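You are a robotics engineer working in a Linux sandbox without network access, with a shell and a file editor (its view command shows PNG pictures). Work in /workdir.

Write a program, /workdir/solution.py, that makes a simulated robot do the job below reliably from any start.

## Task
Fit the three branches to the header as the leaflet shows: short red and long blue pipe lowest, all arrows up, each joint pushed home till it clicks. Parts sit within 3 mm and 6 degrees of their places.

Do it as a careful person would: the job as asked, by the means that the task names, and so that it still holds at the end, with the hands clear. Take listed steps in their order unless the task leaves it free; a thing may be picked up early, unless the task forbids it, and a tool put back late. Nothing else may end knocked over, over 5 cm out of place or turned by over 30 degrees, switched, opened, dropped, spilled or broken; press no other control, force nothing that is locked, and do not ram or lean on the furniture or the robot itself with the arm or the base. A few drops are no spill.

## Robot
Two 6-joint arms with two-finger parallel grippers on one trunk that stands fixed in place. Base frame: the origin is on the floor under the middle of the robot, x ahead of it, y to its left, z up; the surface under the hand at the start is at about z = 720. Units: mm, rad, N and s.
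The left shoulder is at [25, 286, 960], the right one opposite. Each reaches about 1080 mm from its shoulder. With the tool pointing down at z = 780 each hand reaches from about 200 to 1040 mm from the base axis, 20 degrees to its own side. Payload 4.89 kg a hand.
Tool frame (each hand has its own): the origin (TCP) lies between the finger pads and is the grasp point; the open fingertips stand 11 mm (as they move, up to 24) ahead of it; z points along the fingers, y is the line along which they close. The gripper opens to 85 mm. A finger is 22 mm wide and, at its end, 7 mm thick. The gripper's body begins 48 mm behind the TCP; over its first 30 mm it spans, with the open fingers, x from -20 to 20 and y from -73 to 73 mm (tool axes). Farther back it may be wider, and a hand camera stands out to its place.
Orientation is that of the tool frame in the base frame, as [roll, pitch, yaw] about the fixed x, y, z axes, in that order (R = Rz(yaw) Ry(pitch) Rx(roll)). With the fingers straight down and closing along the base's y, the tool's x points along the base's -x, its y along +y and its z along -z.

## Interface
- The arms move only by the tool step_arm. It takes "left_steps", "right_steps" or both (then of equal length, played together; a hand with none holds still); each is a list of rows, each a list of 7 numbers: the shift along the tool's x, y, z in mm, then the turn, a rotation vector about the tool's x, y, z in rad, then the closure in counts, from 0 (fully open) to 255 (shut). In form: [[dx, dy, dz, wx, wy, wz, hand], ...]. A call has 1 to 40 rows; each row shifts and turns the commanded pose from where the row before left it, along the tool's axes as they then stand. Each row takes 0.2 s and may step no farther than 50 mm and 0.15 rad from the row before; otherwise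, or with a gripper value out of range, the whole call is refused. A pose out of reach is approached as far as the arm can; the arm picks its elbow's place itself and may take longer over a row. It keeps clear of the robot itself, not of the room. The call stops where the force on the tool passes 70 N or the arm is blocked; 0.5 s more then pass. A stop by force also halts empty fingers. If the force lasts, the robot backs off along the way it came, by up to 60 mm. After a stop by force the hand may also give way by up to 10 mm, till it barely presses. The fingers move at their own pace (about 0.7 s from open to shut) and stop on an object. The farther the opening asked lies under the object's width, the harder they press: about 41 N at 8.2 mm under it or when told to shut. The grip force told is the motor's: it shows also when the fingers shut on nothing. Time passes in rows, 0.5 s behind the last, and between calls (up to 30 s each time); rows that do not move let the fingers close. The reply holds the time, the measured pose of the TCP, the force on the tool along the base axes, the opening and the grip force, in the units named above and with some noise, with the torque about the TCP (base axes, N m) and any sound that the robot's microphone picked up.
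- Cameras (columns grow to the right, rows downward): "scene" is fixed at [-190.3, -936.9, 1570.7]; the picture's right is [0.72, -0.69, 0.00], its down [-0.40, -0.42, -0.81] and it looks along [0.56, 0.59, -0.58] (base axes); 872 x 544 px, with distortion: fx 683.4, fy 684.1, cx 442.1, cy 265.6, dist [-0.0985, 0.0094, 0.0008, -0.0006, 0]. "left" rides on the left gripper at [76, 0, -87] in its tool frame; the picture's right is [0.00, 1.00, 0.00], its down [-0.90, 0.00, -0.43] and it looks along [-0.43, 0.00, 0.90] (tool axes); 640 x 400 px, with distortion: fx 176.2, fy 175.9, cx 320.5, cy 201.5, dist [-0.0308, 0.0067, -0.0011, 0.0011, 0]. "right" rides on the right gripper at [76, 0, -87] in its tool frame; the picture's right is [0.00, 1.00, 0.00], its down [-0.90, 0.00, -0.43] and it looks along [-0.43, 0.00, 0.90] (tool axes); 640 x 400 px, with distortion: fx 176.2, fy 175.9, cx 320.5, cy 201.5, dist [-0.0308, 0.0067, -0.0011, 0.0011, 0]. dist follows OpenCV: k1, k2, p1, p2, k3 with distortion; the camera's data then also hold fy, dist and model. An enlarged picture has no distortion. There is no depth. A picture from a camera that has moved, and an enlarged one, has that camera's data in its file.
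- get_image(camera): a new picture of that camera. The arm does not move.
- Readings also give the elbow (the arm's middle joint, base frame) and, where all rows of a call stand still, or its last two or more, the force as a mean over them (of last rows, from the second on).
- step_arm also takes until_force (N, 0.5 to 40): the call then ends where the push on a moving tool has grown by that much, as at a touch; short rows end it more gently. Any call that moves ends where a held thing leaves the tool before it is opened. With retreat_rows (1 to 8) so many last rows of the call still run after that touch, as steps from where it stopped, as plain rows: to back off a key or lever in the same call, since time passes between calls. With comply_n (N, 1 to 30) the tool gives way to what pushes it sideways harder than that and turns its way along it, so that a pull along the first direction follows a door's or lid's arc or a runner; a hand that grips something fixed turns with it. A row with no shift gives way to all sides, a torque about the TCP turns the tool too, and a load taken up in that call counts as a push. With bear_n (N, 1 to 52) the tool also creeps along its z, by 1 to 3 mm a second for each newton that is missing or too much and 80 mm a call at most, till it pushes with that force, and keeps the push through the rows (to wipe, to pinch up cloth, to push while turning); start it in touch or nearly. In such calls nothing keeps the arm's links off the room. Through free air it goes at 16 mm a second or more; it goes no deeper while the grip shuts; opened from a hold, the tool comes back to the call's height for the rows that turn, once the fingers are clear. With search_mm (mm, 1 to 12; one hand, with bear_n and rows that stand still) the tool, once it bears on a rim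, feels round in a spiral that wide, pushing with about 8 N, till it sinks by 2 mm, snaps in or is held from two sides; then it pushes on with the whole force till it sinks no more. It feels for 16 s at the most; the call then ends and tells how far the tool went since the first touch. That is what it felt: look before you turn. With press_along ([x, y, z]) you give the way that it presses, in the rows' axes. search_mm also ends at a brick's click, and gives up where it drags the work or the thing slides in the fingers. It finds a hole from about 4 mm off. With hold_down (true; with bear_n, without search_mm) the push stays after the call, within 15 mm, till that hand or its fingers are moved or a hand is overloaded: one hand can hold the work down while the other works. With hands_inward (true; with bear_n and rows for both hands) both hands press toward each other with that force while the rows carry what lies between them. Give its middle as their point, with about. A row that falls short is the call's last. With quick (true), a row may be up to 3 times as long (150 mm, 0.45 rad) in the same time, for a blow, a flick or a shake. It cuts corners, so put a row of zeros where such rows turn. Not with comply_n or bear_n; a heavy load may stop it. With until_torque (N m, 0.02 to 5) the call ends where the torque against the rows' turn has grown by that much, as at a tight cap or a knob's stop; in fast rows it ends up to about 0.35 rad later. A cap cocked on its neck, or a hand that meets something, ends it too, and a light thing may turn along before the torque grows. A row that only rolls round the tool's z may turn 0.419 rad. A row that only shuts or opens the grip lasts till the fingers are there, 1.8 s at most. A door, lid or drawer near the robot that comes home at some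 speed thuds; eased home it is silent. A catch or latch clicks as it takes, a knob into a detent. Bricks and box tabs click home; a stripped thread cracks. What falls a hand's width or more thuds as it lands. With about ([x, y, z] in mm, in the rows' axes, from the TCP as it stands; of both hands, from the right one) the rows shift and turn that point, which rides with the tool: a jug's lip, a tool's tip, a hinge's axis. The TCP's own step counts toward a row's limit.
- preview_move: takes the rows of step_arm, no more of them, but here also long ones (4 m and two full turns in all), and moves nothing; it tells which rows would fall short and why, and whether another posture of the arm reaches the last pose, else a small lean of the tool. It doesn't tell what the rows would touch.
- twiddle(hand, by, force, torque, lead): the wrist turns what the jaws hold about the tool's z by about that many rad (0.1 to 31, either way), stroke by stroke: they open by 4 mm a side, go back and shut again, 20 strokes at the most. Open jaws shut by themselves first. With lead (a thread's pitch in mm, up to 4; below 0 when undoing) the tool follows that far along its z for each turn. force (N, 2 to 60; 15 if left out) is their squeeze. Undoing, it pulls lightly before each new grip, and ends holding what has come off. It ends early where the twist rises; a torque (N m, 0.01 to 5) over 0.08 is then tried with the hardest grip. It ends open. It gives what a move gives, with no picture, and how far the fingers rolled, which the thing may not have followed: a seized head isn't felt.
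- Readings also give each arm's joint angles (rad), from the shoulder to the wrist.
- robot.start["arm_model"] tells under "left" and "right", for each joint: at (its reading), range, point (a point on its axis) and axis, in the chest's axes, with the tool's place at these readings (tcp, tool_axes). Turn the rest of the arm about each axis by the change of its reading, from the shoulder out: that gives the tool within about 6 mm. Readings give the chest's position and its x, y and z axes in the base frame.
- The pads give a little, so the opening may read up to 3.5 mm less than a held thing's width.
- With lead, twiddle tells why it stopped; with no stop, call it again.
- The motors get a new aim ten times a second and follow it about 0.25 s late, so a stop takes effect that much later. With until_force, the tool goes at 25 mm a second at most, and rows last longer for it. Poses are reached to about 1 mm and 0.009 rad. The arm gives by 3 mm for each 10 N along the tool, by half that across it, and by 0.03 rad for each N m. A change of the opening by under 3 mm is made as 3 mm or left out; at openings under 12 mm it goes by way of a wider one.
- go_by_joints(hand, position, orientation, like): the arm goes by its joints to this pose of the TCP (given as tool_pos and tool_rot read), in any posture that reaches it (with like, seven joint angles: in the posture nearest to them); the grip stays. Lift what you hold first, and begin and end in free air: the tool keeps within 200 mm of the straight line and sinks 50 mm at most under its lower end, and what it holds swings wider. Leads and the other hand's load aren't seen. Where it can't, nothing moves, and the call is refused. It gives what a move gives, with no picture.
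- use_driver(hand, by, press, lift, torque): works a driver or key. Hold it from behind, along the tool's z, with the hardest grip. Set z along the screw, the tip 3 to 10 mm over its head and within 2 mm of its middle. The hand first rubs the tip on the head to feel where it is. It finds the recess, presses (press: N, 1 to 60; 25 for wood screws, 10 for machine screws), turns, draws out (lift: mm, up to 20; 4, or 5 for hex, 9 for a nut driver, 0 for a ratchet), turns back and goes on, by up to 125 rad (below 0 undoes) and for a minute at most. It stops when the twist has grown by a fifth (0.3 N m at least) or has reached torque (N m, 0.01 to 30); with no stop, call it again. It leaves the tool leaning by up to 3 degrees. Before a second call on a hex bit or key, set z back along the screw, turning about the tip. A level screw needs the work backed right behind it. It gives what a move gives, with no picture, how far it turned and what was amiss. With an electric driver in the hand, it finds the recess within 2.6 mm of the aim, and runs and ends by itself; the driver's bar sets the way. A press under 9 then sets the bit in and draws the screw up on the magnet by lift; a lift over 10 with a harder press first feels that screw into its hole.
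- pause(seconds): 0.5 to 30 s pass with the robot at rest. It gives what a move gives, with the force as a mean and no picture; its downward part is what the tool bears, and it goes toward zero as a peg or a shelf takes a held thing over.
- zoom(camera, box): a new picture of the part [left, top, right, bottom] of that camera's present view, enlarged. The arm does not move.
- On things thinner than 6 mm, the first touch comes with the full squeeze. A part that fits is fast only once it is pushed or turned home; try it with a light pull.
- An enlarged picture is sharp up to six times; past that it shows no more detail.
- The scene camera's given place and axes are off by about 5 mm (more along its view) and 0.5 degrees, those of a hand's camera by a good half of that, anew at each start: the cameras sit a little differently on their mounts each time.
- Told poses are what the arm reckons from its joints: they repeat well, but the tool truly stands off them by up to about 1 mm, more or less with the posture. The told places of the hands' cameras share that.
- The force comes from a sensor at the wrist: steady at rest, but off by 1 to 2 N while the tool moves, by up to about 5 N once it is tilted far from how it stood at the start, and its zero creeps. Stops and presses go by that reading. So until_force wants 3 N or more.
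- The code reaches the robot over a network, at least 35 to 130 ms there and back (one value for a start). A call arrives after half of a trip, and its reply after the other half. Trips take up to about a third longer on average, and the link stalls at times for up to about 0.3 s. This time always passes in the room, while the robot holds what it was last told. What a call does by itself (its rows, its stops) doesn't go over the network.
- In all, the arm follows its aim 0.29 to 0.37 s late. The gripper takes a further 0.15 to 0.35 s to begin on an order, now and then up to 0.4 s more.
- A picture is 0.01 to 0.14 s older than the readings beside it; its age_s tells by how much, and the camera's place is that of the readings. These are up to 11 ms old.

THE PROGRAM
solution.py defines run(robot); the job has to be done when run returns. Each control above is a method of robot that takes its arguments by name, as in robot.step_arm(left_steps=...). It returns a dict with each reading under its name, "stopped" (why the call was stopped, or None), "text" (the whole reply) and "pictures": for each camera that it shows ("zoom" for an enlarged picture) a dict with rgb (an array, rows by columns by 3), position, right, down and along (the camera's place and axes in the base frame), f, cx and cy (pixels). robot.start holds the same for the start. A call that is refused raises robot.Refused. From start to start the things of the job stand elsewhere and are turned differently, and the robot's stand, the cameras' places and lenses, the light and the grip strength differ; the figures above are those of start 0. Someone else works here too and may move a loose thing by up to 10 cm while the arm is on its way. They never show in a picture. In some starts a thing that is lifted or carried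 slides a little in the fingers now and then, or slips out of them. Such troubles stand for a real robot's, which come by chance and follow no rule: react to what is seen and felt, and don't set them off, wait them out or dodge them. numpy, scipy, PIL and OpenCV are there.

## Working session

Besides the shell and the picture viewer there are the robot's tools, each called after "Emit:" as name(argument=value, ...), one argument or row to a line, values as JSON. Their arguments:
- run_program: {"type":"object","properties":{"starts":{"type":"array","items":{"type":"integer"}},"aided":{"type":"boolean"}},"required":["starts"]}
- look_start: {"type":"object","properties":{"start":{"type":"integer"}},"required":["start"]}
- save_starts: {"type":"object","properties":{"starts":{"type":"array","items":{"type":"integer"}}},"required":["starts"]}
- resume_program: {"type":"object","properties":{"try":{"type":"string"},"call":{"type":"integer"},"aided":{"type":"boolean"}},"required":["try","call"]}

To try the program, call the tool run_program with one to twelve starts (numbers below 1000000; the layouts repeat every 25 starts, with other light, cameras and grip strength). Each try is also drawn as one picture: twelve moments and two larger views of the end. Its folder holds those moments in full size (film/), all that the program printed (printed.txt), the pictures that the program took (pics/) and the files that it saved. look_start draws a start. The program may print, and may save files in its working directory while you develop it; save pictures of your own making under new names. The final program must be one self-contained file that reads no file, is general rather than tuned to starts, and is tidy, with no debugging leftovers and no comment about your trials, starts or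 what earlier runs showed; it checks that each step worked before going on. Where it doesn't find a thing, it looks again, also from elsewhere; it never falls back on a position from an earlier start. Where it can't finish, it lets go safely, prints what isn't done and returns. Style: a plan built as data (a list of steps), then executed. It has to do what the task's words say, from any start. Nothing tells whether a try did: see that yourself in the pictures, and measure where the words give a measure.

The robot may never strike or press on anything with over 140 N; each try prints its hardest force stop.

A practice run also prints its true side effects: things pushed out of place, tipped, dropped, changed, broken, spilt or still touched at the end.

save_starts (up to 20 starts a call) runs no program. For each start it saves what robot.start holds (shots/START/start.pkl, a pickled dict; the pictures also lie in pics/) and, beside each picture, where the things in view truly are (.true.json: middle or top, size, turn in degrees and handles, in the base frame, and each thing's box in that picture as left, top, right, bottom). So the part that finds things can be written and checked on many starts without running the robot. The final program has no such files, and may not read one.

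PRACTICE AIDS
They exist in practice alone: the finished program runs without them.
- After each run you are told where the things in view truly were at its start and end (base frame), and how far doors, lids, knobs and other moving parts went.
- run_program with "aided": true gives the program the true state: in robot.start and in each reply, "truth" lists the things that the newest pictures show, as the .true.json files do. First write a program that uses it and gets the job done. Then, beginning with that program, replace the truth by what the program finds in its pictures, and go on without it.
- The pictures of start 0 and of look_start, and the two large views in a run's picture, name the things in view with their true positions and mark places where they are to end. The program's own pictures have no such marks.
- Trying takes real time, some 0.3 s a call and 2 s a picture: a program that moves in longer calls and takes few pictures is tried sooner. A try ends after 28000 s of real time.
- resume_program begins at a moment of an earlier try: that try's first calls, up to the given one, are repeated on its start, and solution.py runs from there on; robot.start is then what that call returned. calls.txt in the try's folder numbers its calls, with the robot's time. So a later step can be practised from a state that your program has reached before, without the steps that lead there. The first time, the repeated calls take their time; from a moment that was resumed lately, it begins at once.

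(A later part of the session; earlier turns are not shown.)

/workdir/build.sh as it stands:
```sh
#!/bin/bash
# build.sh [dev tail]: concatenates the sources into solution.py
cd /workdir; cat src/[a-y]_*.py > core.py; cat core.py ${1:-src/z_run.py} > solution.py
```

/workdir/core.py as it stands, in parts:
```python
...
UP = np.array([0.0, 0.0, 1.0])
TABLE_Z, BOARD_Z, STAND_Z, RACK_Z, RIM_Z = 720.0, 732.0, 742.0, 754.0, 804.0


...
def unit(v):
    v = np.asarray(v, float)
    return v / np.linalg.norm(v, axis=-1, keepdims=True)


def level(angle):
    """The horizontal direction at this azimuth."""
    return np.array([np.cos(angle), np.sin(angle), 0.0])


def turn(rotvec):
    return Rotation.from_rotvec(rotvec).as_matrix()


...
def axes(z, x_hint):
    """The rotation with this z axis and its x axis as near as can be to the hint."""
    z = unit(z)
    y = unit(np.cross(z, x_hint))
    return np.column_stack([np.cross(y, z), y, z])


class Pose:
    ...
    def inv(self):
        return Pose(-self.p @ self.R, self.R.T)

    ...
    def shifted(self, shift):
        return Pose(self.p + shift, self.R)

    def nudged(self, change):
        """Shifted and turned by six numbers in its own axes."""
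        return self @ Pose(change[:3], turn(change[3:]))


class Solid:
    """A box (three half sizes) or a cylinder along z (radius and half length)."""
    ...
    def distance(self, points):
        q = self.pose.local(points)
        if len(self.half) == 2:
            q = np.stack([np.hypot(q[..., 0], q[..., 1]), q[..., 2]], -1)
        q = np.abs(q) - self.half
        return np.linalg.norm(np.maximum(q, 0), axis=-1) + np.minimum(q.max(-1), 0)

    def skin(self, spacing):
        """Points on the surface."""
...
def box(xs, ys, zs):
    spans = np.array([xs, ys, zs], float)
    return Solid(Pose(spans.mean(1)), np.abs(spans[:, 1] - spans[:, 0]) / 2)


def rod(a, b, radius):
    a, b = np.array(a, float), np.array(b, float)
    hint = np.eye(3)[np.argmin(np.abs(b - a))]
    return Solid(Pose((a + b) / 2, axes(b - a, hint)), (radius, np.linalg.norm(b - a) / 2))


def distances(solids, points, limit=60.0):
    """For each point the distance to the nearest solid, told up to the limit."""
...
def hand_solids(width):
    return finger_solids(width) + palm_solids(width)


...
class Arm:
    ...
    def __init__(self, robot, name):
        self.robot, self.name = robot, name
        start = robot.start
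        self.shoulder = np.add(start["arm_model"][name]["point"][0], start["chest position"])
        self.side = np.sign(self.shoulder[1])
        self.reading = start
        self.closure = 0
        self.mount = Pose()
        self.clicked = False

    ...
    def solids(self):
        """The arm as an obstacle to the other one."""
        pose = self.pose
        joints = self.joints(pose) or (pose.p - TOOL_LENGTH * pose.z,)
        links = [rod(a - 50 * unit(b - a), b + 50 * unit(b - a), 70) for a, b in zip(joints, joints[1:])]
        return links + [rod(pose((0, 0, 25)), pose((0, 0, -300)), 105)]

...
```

```bash
cd /workdir; python3 - <<'E'
s=open('src/a_geom.py').read()
s=s.replace("TABLE_Z, BOARD_Z, STAND_Z, RACK_Z, RIM_Z = 720.0, 732.0, 742.0, 754.0, 804.0\n","TABLE_Z = 720.0\n")
open('src/a_geom.py','w').write(s)
E
cat > src/b_kit.py <<'E'

# ---------------------------------------------------------------- the kit

# Colours as log(red / green), log(blue / green) and how far they scatter.
COLOURS = {"mat": (-0.14, -0.08, 0.045), "wood": (0.13, -0.23, 0.055), "dark wood": (0.23, -0.34, 0.07),
           "slate": (-0.11, 0.11, 0.045), "grey": (0.0, 0.01, 0.045), "red": (0.75, -0.03, 0.17),
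           "blue": (-0.40, 0.52, 0.14), "brass": (0.22, -0.80, 0.15)}
VIVID = ("red", "blue", "brass")


class Shape:
    """A rigid thing as its solids and the edges that a camera may see on it."""

    def __init__(self):
        self.solids, self.barrels, self.edges = [], [], []

    def add_line(self, a, b, colour=None, spacing=2.5):
        count = max(2, int(np.linalg.norm(np.subtract(b, a)) / spacing))
        points = np.linspace(a, b, count + 2)[1:-1]
        self.edges.append((points, np.tile(unit(np.subtract(b, a)), (count, 1)), colour))

    def add_loop(self, corners, colour=None, spacing=2.5):
        for a, b in zip(corners, corners[1:] + corners[:1]):
            self.add_line(a, b, colour, spacing)

    def add_ring(self, middle, radius, colour=None):
        angles = np.linspace(0, 2 * np.pi, int(2.6 * radius), endpoint=False)
        spokes = np.array([level(a) for a in angles])
        self.edges.append((middle + radius * spokes, np.cross(UP, spokes), colour))

    def add_barrel(self, foot, length, radii, colour):
        foot = np.array(foot, float)
        self.barrels.append((foot, length, radii, colour))
        self.solids.append(Solid(Pose(foot + UP * length / 2), (min(radii), length / 2)))

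    def add_hexagon(self, low, high, colour):
        corners = [HEX_CORNER * level(k * np.pi / 3) for k in range(6)]
        for z in (low, high):
            self.add_loop([c + z * UP for c in corners], colour)
        for corner in corners:
            self.add_line(corner + low * UP, corner + high * UP)
        for k in range(3):
            pose = Pose(UP * (low + high) / 2, turn(UP * k * np.pi / 3))
            self.solids.append(Solid(pose, (HEX_CORNER / 2, HEX_FLAT, (high - low) / 2)))

    def outline(self, eye):
        """Points, tangents and colours of the edges that show from the eye (in the shape's frame)."""
        edges = list(self.edges)
        for foot, length, radii, colour in self.barrels:
            dx, dy, _ = eye - foot
            if np.hypot(dx, dy) > 1.3 * max(radii):
                for side in (1, -1):
                    spoke = level(np.arctan2(dy, dx) + side * np.arccos(max(radii) / np.hypot(dx, dy)))
                    a, b = foot + radii[0] * spoke, foot + radii[1] * spoke + length * UP
                    points = np.linspace(a, b, max(1, int(length / 2)) + 2)[1:-1]
                    edges.append((points, np.tile(unit(b - a), (len(points), 1)), colour))
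        points, tangents = (np.vstack([e[k] for e in edges]) for k in (0, 1))
        colours = np.concatenate([[VIVID.index(c) if c in VIVID else -1] * len(p) for p, _, c in edges])
        shown = ~hidden(points, eye, self.solids, -0.12)
        return points[shown], tangents[shown], colours[shown]

    def placed(self, pose):
        return [solid.placed(pose) for solid in self.solids]


def hidden(points, eye, solids, margin):
    """Which of the points lie behind a solid as seen from the eye."""
    steps = np.array([0.7, 2, 4, 7, 11, 16, 22, 29, 37, 46, 56, 68, 82, 98])
    rays = points[:, None] + steps[:, None] * unit(eye - points)[:, None]
    return distances(solids, rays, 5.0).min(1) < margin


HEX_FLAT, HEX_CORNER = 14.0, 16.2
JOINT_DEPTH = 22.0
HANDLE_AT = 25.5


class Part(Shape):
    """A loose part. Its origin is its middle, z is the way that is to point up, x is to face the front.

    sections: (length, lower radius, upper radius, colour) from the bottom up; no radii for a hexagon.
    bores: inner radii at the bottom and the top. arrow: how it shows which end is up, if its shape doesn't.
    """

    def __init__(self, name, sections, bores, arrow=None, handle=False):
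        super().__init__()
        self.name, self.sections, self.arrow, self.handle = name, sections, arrow, handle
        self.length = sum(s[0] for s in sections)
        self.hexagon = any(s[1] is None for s in sections)
        self.radius = max(s[1] or HEX_FLAT for s in sections)
        z = -self.length / 2
        for length, lower, upper, colour in sections:
            if lower is None:
                self.add_hexagon(z, z + length, colour)
            else:
                self.add_barrel(z * UP, length, (lower, upper), colour)
                if lower == upper:
                    self.add_ring(z * UP, lower, colour)
                    self.add_ring((z + length) * UP, upper, colour)
            z += length
        for end, bore in zip((-1, 1), bores):
            if bore:
                self.add_ring(end * self.length / 2 * UP, bore)
        if handle:
            self.add_barrel((HANDLE_AT, 0, -22), 32, (3.8, 3.8), "blue")
            self.solids.append(rod((15, 0, 0), (HANDLE_AT, 0, 0), 4))
        self.points = np.vstack([s.skin(6) for s in self.solids])

    def radius_at(self, z):
        ends = np.cumsum([s[0] for s in self.sections]) - self.length / 2
        section = self.sections[min(int(np.searchsorted(ends, z)), len(ends) - 1)]
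        return HEX_FLAT if section[1] is None else (section[1] + section[2]) / 2


def pipe(name, length, radius, colour):
    return Part(name, [(length, radius, radius, colour)], (radius - 2.2,) * 2, arrow="white")


def stop_end(name, radius, colour):
    sections = [(22, radius, radius, "steel"), (12, radius - 0.2, radius - 0.2, colour),
                (2, radius - 0.2, radius - 2.2, colour)]
    return Part(name, sections, (radius - 2.1, 0))


def valve(name, body, colour, handle):
    socket = (22, 13.5, 13.5, "steel")
    return Part(name, [socket, (body, None, None, colour), socket], (11.4, 11.4), "black", handle)


PARTS = {part.name: part for part in (
    pipe("short red pipe", 66, 11, "red"), pipe("long red pipe", 88, 11, "red"),
    pipe("short blue pipe", 66, 11, "blue"), pipe("long blue pipe", 88, 11, "blue"),
    pipe("thick grey pipe", 66, 11, "grey"), pipe("thin grey pipe", 88, 7.5, "grey"),
    valve("check valve", 24, "brass", False), valve("ball valve", 30, "steel", True),
    Part("reducer", [(22, 13.5, 13.5, "steel"), (3, 13, 13, "steel"), (10, 13, 10, "steel"),
                     (22, 10, 10, "steel")], (11.4, 7.9)),
    stop_end("red stop end", 13.5, "red"), stop_end("blue stop end", 13.5, "blue"),
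    stop_end("white stop end", 10, "white"))}

# The kit's frame lies on the table under the header's middle: x to the back, y toward the red branch.
BRANCH_Y = {"red": 95.0, "blue": 0.0, "white": -95.0}
BOARD_TOP, STAND_TOP, RACK_TOP, RIM = 12.0, 22.0, 34.0, 84.0
BOARD = box((-120, 140), (-370, 370), (-20, BOARD_TOP))
STAND = box((-50, 50), (-170, 170), (0, STAND_TOP))
RACK = box((-73, 93), (237, 343), (0, RACK_TOP))
RACK_HOLES = [np.array([x, y, 16.0]) for x in (-50, 10, 70) for y in (260, 320)]
PEGS = [rod((x, -320, 0), (x, -320, 22), 8) for x in (-70, 10, 90)]
MAIN_PIPE = [rod((0, -165, 48), (0, 165, 48), 14)] + [
    box((-17, 17), (y - 7, y + 7), (STAND_TOP, 58)) for y in (-145, -47.5, 47.5, 145)]


def header_shape():
    shape = Shape()
    shape.solids += MAIN_PIPE
    for colour, y in BRANCH_Y.items():
        shape.add_barrel((0, y, RIM - JOINT_DEPTH), JOINT_DEPTH, (13.5, 13.5), "steel")
        shape.add_ring((0, y, RIM), 13.5)
        shape.add_ring((0, y, RIM), 11.4)
        shape.add_ring((-22, y, STAND_TOP), 7.5, colour)
    return shape


HEADER = header_shape()

E
cat > src/d_vision.py <<'E'

# ---------------------------------------------------------------- pictures

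def chroma(rgb):
    """log(red / green) and log(blue / green)."""
    logs = np.log(rgb + 6.0)
    return logs[..., ::2] - logs[..., 1:2]


def colour_cast(rgb):
    """How far the camera shifts the known colours of the mat and the board."""
    pixels = chroma(cv2.GaussianBlur(rgb, (0, 0), 2)[::3, ::3]).reshape(-1, 2)
    known = np.array([COLOURS["mat"][:2], COLOURS["wood"][:2]])
    cast = np.zeros(2)
    for radius in (0.11, 0.08, 0.06, 0.04, 0.04):
        offsets = [pixels - colour for colour in known]
        near = [o[np.linalg.norm(o - cast, axis=1) < radius] for o in offsets]
        cast = np.mean([np.median(n, 0) for n in near if len(n) > 30] or [cast], 0)
    return cast


def colour_shares(rgb):
    """For each pixel, how well it matches each of COLOURS; the shares sum to 1."""
    table = np.array(list(COLOURS.values()), np.float32)
    apart = ((chroma(rgb)[..., None, :] - table[:, :2]) ** 2).sum(-1) / table[:, 2] ** 2
    likeness = (1 + apart / 8) ** -5 / table[:, 2]
    return likeness / likeness.sum(-1, keepdims=True)


def sample(image, uv):
    spots = uv.reshape(-1, uv.shape[-2], 2).astype(np.float32)
    values = cv2.remap(image, spots, None, cv2.INTER_LINEAR, borderMode=cv2.BORDER_REPLICATE)
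    return values.reshape(uv.shape[:-1] + image.shape[2:])


class View:
    """An undistorted picture from a hand's camera."""

    def __init__(self, picture, arm):
        self.arm, self.tool = arm, arm.pose
        self.hand = [solid.placed(self.tool) for solid in hand_solids(arm.width)[:10]]
        self.told = Pose(picture["position"], axes(picture["along"], picture["right"]))
        self.f, self.middle = picture["f"], np.array([picture["cx"], picture["cy"]])
        self.size = np.array(picture["rgb"].shape[1::-1])
        rgb = picture["rgb"].astype(np.float32)
        if arm.cast is None:
            arm.cast = colour_cast(rgb)
        gains = np.exp(-np.insert(arm.cast, 1, 0)).astype(np.float32)
        self.rgb = cv2.GaussianBlur(rgb * gains, (0, 0), 0.7)
        shares = colour_shares(cv2.GaussianBlur(self.rgb, (0, 0), 0.8))
        self.vivid = np.ascontiguousarray(shares[..., [list(COLOURS).index(c) for c in VIVID]])

    @property
    def camera(self):
        return self.told @ self.arm.mount

    def project(self, points):
        local = self.camera.local(points)
        return local[..., :2] / np.maximum(local[..., 2:], 1.0) * self.f + self.middle

    def holds(self, uv, border=2):
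        return ((uv > border) & (uv < self.size - 1 - border)).all(-1)

    def free_of_hand(self):
        mask = np.ones(self.size[::-1], np.float32)
        for solid in self.hand:
            corners = self.project(solid.pose(np.array(list(product((-1, 1), repeat=3))) * (solid.half + 3)))
            cv2.fillConvexPoly(mask, cv2.convexHull(np.clip(corners, -9000, 9000).astype(np.int32)), 0)
        return mask


class Traces:
    """The strength of edges in pictures, along short lines across a shape's expected outline.

    place(view, change) gives the shape's pose for a vector of small changes; slope holds how far each
    line's crossing moves with each of them.
    """

    def __init__(self, shape, views, place, change, spread, blockers):
        lines = [self.lay(shape, view, place, change, blockers) for view in views]
        self.slope = np.vstack([line[3] for line in lines])
        self.count = len(self.slope)
        self.owner = np.concatenate([np.full(len(line[0]), k) for k, line in enumerate(lines)])
        if self.count:
            self.scatter = float(np.percentile(np.linalg.norm(self.slope * spread, axis=1), 80))
            self.reach = int(np.clip(3 * self.scatter, 8, 90))
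            self.strength = np.vstack([self.read(view, *line[:3]) for view, line in zip(views, lines)
                                       if len(line[0])])

    @staticmethod
    def lay(shape, view, place, change, blockers):
        pose = place(view, change)
        points, tangents, colours = shape.outline(pose.local(view.camera.p))
        uv = view.project(pose(points))
        along = view.project(pose(points + tangents)) - uv
        keep = view.holds(uv, 5) & ~hidden(pose(points), view.camera.p, blockers + view.hand, 0.7)
        keep &= np.linalg.norm(along, axis=1) > 0.25 * view.f / np.linalg.norm(pose(points) - view.camera.p, axis=1)
        points, uv, across = points[keep], uv[keep], unit(along[keep])[:, ::-1] * (1, -1)
        slope = [((view.project(place(view, change + step)(points)) - uv) * across).sum(1) / 1e-4
                 for step in 1e-4 * np.eye(len(change))]
        return uv, across, colours[keep], np.array(slope).T

    def read(self, view, uv, across, colours):
        spots = uv[:, None] + np.arange(-self.reach, self.reach + 1)[:, None] * across[:, None]
        along = across[:, None, ::-1] * (1, -1)
        rgb = np.mean([sample(view.rgb, spots + k * along) for k in (-3, -1.5, 0, 1.5, 3)], 0)
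        rise = np.gradient(rgb, axis=1)
        rise -= ndimage.median_filter(rise, (1, 13, 1), mode="nearest")
        rise = np.linalg.norm(rise, axis=2) / (ndimage.uniform_filter1d(rgb.mean(2), 15, axis=1) + 40)
        strength = rise ** 2 / (rise ** 2 + max(0.03, 4 * np.median(rise)) ** 2)
        strength *= 0.75 + 0.25 * rise / np.maximum(ndimage.maximum_filter1d(rise, 9, axis=1), 1e-6)
        strength *= (rise / np.maximum(ndimage.maximum_filter1d(rise, 5, axis=1), 1e-6)) ** 2
        own = sample(view.vivid, spots)[np.arange(len(uv)), :, colours]
        swing = ndimage.maximum_filter1d(own, 7, axis=1) - ndimage.minimum_filter1d(own, 7, axis=1)
        return strength * np.where(colours[:, None] < 0, 1, 0.45 + 0.75 * swing) * view.holds(spots)

    def at(self, table, changes):
        spot = np.clip(changes @ self.slope.T + self.reach, 0, 2 * self.reach - 1e-3)
        low, rows = spot.astype(int), np.arange(self.count)
        return table[rows, low] + (spot - low) * (table[rows, low + 1] - table[rows, low])

    def pull(self, changes, blur, stiffness, rest):
        """Draws each guess toward the edges near it; gives the guesses and how well they then lie."""
        offsets = np.arange(-self.reach, self.reach + 1)
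        mass, moment = (ndimage.gaussian_filter1d(t, blur, axis=1, mode="constant") * blur
                        for t in (self.strength, self.strength * offsets))
        aim, weight = moment / (mass + 1e-9), mass / (mass + 0.25) / blur ** 2
        pairs = (self.slope[:, :, None] * self.slope[:, None]).reshape(self.count, -1)
        for _ in range(4):
            weights = self.at(weight, changes)
            normal = (weights @ pairs).reshape(len(changes), len(rest), -1) + np.diag(stiffness)
            drive = (weights * self.at(aim, changes)) @ self.slope + stiffness * rest
            changes = np.linalg.solve(normal, drive[..., None])[..., 0]
        return changes, self.at(self.near(blur), changes).mean(1)

    def near(self, blur):
        """The strongest edge close to each place on the lines, less with its distance."""
        steps = np.arange(-int(2.5 * blur), int(2.5 * blur) + 1)
        return ndimage.grey_dilation(self.strength, structure=-0.3 * (steps[None] / blur) ** 2)


def align(shape, views, place, spread, blockers=(), guesses=160):
    """Lays the shape on its edges in the pictures.

    spread tells how far each of the changes may be from zero. Gives the change and, for each picture,
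    a score from 0 to about 1 for how much of the outline was found.
    """
    spread = np.array(spread, float)
    change, scores = np.zeros(len(spread)), np.zeros(len(views))
    random = np.random.default_rng(1)
    for share in (1.0, 0.25, 0.0):
        traces = Traces(shape, views, place, change, spread * share, list(blockers))
        if traces.count < 12:
            return change, np.zeros(len(views))
        changes = random.normal(size=(int(guesses * share) + 1, len(spread))) * spread * share
        changes[0] = 0
        for blur in np.geomspace(np.clip(traces.scatter / 3, 1.5, 10), 1.2, 4 if share else 2):
            changes, fit = traces.pull(changes, blur, 1 / spread ** 2, -change)
            fit -= 0.002 * (((changes + change) / spread) ** 2).sum(1)
            changes = changes[np.argsort(-fit)[:len(changes) // 2 + 1]]
        change = change + changes[0]
        found = traces.at(traces.near(1.5), changes[:1])[0]
        scores = np.array([found[traces.owner == k].sum() / max(12, (traces.owner == k).sum())
                           for k in range(len(views))])
    return change, scores


def fit_pose(shape, pose, views, spread, blockers=(), guesses=160):
    """The shape's pose in the pictures, from a guess; spread is in the shape's own axes."""
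    change, scores = align(shape, views, lambda view, c: pose.nudged(c), spread, blockers, guesses)
    return pose.nudged(change), scores


def calibrate(kit, views, arms):
    """Finds the kit and the true seat of both cameras from pictures of the header; gives the kit's pose."""
    def kit_at(change):
        return kit.nudged(np.r_[change[:3], 0, 0, change[3]])

    def place(view, change):
        seat = change[4 + 6 * arms.index(view.arm):][:6]
        return view.camera @ view.camera.nudged(seat).inv() @ kit_at(change)

    for scale in (1.0, 0.2):
        spread = np.array([3, 3, 1.5, 0.01] + ([3.0] * 3 + [0.006] * 3) * len(arms)) * scale
        change, scores = align(HEADER, views, place, spread, guesses=60)
        kit = kit_at(change)
        for k, arm in enumerate(arms):
            arm.mount = arm.mount.nudged(change[4 + 6 * k:][:6])
    return kit, scores

E
sed -i 's/        self.mount = Pose()/        self.mount = Pose()\n        self.cast = None/' src/c_arm.py
cat > dev/util.py <<'E'
import sys; sys.path.insert(0,'/workdir')
import pickle,glob,time,numpy as np,cv2
from core import *
np.set_printoptions(precision=2,suppress=True,linewidth=200)
class FakeArm:
    def __init__(s,name): s.name=name; s.mount=Pose(); s.cast=None
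def load(f,tags=None):
    D=pickle.load(open(f,'rb')); arms={n:FakeArm(n) for n in ('left','right')}; V={}
    for t,d in D['log']:
        if tags and t not in tags and t!='over': continue
        a=arms[d['name']]; a.pose=Pose(d['p'],d['R']); a.width=d['width']
        V.setdefault(t,[]).append(View(d['pic'],a))
    return D,arms,V
FILES=sorted(glob.glob('/workdir/runs/01[01]*/data.pkl'))
def overlay(view,items,scale=1,crop=None,text=''):
    im=np.clip(view.rgb,0,255).astype(np.uint8)[...,::-1].copy()
    im=cv2.resize(im,None,fx=scale,fy=scale,interpolation=cv2.INTER_CUBIC)
    alluv=[]
    for shape,pose in items:
        P,T,C=shape.outline(pose.local(view.camera.p)); uv=(view.project(pose(P))+.5)*scale-.5; alluv.append(uv)
        for u,v in uv:
            if abs(u)<1e4 and abs(v)<1e4: cv2.circle(im,(int(u*16),int(v*16)),14,(0,255,255),-1,cv2.LINE_AA,4)
    if crop:
        c=(alluv[0].min(0)+alluv[0].max(0))/2; im=cv2.getRectSubPix(im,crop,tuple(map(float,np.round(c))))
    cv2.putText(im,text,(2,12),0,.42,(0,255,0),1)
    return im
def sheet(ims,cols,f='/workdir/v/a.png'):
    h=max(i.shape[0] for i in ims); w=max(i.shape[1] for i in ims)
    ims=[np.pad(i,((0,h-i.shape[0]),(0,w-i.shape[1]),(0,0))) for i in ims]
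    while len(ims)%cols: ims.append(ims[0]*0)
    cv2.imwrite(f,np.vstack([np.hstack(ims[i:i+cols]) for i in range(0,len(ims),cols)]))
E
cat > dev/t_cal.py <<'E'
from util import *
out={}
for i,f in enumerate(FILES):
    D,arms,V=load(f,['cal']); K=Pose(D['board']*[1,1,0]+(-10,0,720))
    t=time.time(); kit,sc=calibrate(K.shifted((2,-2,0)),V['cal'],list(arms.values()))
    print(f[-16:-9],kit.p-K.p,np.degrees(Rotation.from_matrix(kit.R).as_rotvec())[2].round(2),*[np.r_[a.mount.p,np.degrees(Rotation.from_matrix(a.mount.R).as_rotvec())] for a in arms.values()],sc.min().round(2),sc.mean().round(2),round(time.time()-t,1),arms['left'].cast)
    out[f]=(kit,{n:a.mount for n,a in arms.items()})
    if i==0: sheet([overlay(V['cal'][k],[(HEADER,kit)],1.4) for k in (0,3,4,10)],2)
pickle.dump(out,open('/workdir/dev/cal.pkl','wb'))
E
echo "" > src/z_run.py; ./build.sh; cd dev; python3 t_cal.py
```

```text
start25 [-0.09  0.03  0.31] -0.24 [ 0.74 -0.65  0.98 -0.37 -0.48  0.69] [-2.86 -2.   -4.92 -0.22  0.32  0.27] 0.54 0.64 0.8 [ 0.04 -0.09]
start26 [-0.1  -0.13 -0.08] 0.14 [-0.3  -1.56 -0.91 -0.18 -0.11  0.02] [ 0.62 -4.71 -5.5  -0.07  0.11  0.04] 0.59 0.69 0.9 [ 0.07 -0.09]
start27 [-0.11  0.6   0.01] 0.01 [-0.64 -2.18  5.85  0.12 -0.38  0.36] [ 0.57  1.61  1.81 -0.13  0.14  0.18] 0.58 0.68 0.8 [-0.02 -0.03]
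start28 [-0.29  0.09  0.18] -0.07 [-1.53  0.5   4.62 -0.25  0.11  0.12] [ 3.47  2.35 -1.77  0.16 -0.01 -0.34] 0.58 0.67 0.8 [ 0.06 -0.04]
start29 [-0.23  0.79 -0.07] 0.01 [-0.19 -0.26 -4.58 -0.25  0.33 -0.05] [-0.06  1.66  3.7  -0.03  0.38 -0.18] 0.65 0.7 0.8 [-0.02 -0.03]
start30 [-0.13 -0.15 -0.18] 0.04 [-3.2   2.58 -1.58 -0.1   0.07 -0.09] [ 1.56  0.25 -0.82  0.04 -0.01  0.07] 0.56 0.68 0.9 [-0.01  0.01]
start31 [0.54 0.12 0.11] 0.1 [-2.75 -0.51 -0.76  0.29 -0.15 -0.01] [-1.16 -2.61  4.71 -0.4  -0.24 -0.05] 0.62 0.69 0.8 [-0.02  0.01]
start32 [0.18 0.52 0.19] 0.03 [ 2.19 -1.97 -4.37 -0.16 -0.07  0.16] [ 1.09  0.61  2.73  0.19 -0.15  0.04] 0.61 0.69 0.8 [-0.01  0.03]
start33 [0.7  0.26 1.  ] 0.02 [ 0.34 -0.03  0.6   0.05 -0.39  0.09] [-3.18 -2.61  3.21 -0.68  0.47 -0.35] 0.59 0.66 0.8 [-0.01 -0.02]
start34 [-0.24  0.97  0.56] 0.17 [ 0.72 -2.78 -3.09 -0.49 -0.36 -0.42] [-2.84 -0.83 -5.31 -0.    0.34 -0.06] 0.6 0.67 0.8 [ 0.03 -0.08]
start35 [ 0.72  0.03 -0.06] 0.1 [ 1.58  0.92  3.13  0.05  0.1  -0.  ] [ 2.25  0.65  3.94 -0.09  0.05 -0.41] 0.61 0.68 0.8 [ 0.06 -0.04]
start36 [ 0.34 -0.11 -0.34] 0.16 [-2.32  2.03  5.25 -0.04  0.16  0.17] [-0.25 -0.04  3.36 -0.23 -0.03 -0.27] 0.59 0.67 0.8 [ 0.04 -0.06]
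```

View /workdir/v/a.png

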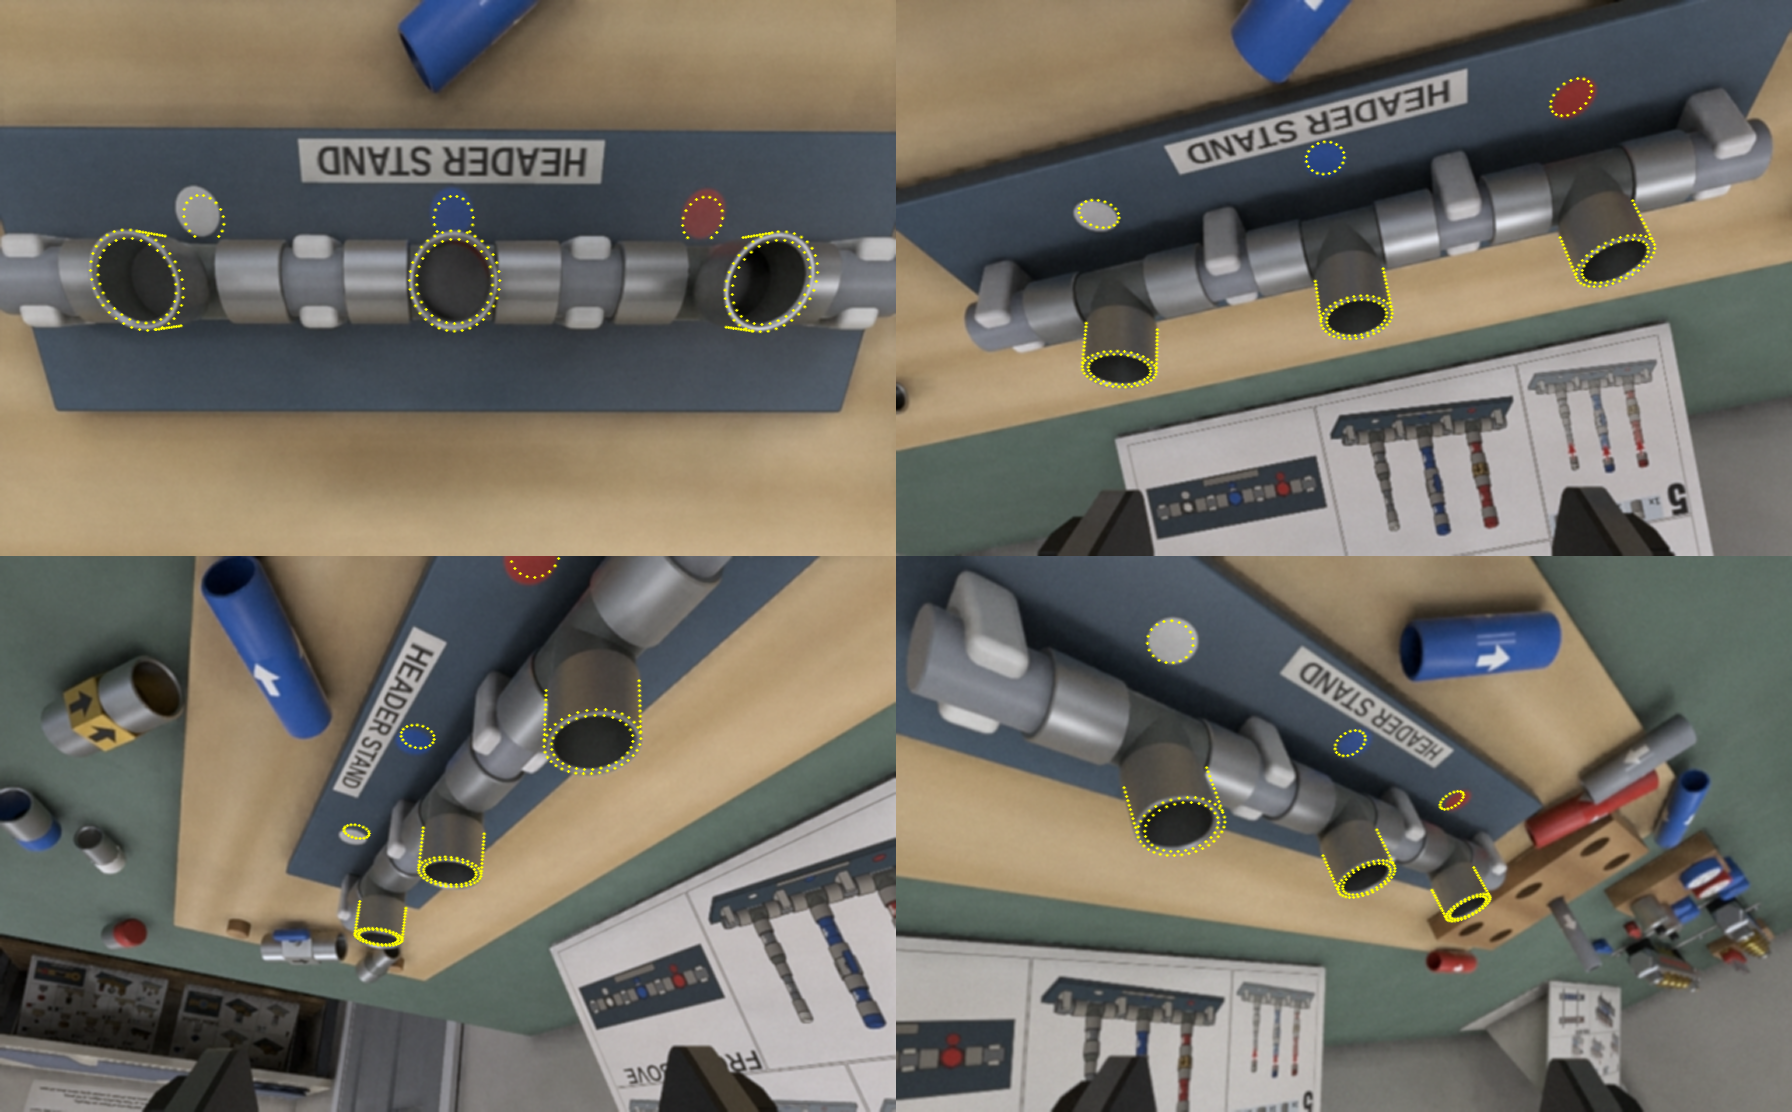

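```bash
cd /workdir/dev; cat > t_dims.py <<'E'
from util import *
import core
CAL=pickle.load(open('cal.pkl','rb'))
class SPose(Pose):
    def __init__(s,p,R,k): super().__init__(p,R); s.k=np.array(k)
    def __call__(s,P): return (np.asarray(P,float)*s.k)@s.R.T+s.p
    def local(s,P): return ((np.asarray(P,float)-s.p)@s.R)/s.k
def ring(r,c=None): s=Shape(); s.add_ring(np.zeros(3),r,c); s.add_ring(np.zeros(3),r,c); return s
def rect(a,b): s=Shape(); s.add_loop([np.array(q,float) for q in [(-a,-b,0),(a,-b,0),(a,b,0),(-a,b,0)]]); return s
items={'rdot':(ring(8,'red'),(-24,95,23),(8,8)),'wdot':(ring(8),(-24,-95,23),(8,8)),'bdot':(ring(8,'blue'),(-24,0,23),(8,8)),
 'label':(rect(8,55),(-40,0,23),(8,55)),'stand':(rect(50,170),(0,0,23),(50,170)),'rack':(rect(83,53),(10,290,34),(83,53)),'board':(rect(130,370),(10,0,12),(130,370)),
 'hole':(ring(12),(10,260,34),(12,12)),'hole2':(ring(12),(-50,320,34),(12,12)),'peg0':(ring(8),(-70,-320,22),(8,8)),'peg1':(ring(8),(10,-320,22),(8,8)),'peg2':(ring(8),(90,-320,22),(8,8)),
 'bore':(ring(11.4),(0,0,84),(11.4,11.4)),'borer':(ring(11.4),(0,95,84),(11.4,11.4))}
R={k:[] for k in items}
for f in FILES[:8]:
    D,arms,V=load(f); kit,m=CAL[f]
    for n in arms: arms[n].mount=m[n]
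    views=[v for t,vs in V.items() if t!='over' for v in vs]
    for k,(sh,p,sz) in items.items():
        vs=[v for v in views if v.holds(v.project(kit(p))) or (k in('board','stand','rack'))]
        s=3 if 'peg' in k else 1.5 if 'bore' not in k else .3
        ch,sc=align(sh,vs,lambda v,c:SPose(kit(np.add(p,c[:3])),kit.R,(1+c[3]/sz[0],1+c[4]/sz[1],1)),[s,s,s,s*.6,s*.6],HEADER.placed(kit) if 'bore' not in k else [])
        R[k].append(np.r_[np.add(p,ch[:3]),np.add(sz,ch[3:]),sc.max()])
for k,v in R.items(): print(k,np.median(v,0),np.std(v,0))
E
python3 t_dims.py
```

```text
rdot [-23.8   95.04  24.67   7.94   7.91   1.16] [0.13 0.14 0.28 0.04 0.02 0.01]
wdot [-23.84 -95.12  24.68   7.98   7.98   0.99] [0.13 0.06 0.17 0.03 0.02 0.  ]
bdot [-24.1   -0.05  24.51   8.71   7.72   1.04] [0.14 0.05 0.29 0.05 0.02 0.01]
label [-39.85  -0.02  24.64   6.57  55.15   0.93] [0.06 0.07 0.09 0.03 0.03 0.03]
stand [  0.18  -0.09  23.95  49.81 169.5    0.96] [0.07 0.12 0.17 0.05 0.32 0.04]
rack [ 10.14 289.92  34.2   83.77  53.86   0.95] [0.53 0.3  0.27 0.05 0.07 0.03]
board [ 10.11   0.09  11.74 129.78 369.7    0.98] [0.15 0.2  0.25 0.12 0.23 0.01]
hole [ 10.19 259.88  34.23  11.95  11.99   0.97] [0.52 0.25 0.48 0.03 0.06 0.03]
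hole2 [-49.69 320.14  34.5   11.99  11.99   0.96] [0.72 0.81 0.87 0.13 0.14 0.02]
peg0 [ -64.76 -319.92   25.19    9.19    8.91    0.82] [0.64 0.34 0.91 0.28 0.33 0.06]
peg1 [   9.94 -319.99   24.51    9.17    8.97    0.85] [0.96 0.36 0.41 0.21 0.32 0.04]
peg2 [  85.1  -319.79   24.54    9.07    9.05    0.82] [0.94 0.41 0.71 0.15 0.11 0.06]
bore [ 0.11 -0.09 83.55 11.62 11.73  0.9 ] [0.08 0.06 0.08 0.04 0.05 0.03]
borer [ 0.15 94.86 83.42 11.54 11.46  0.93] [0.09 0.09 0.13 0.04 0.05 0.03]
```

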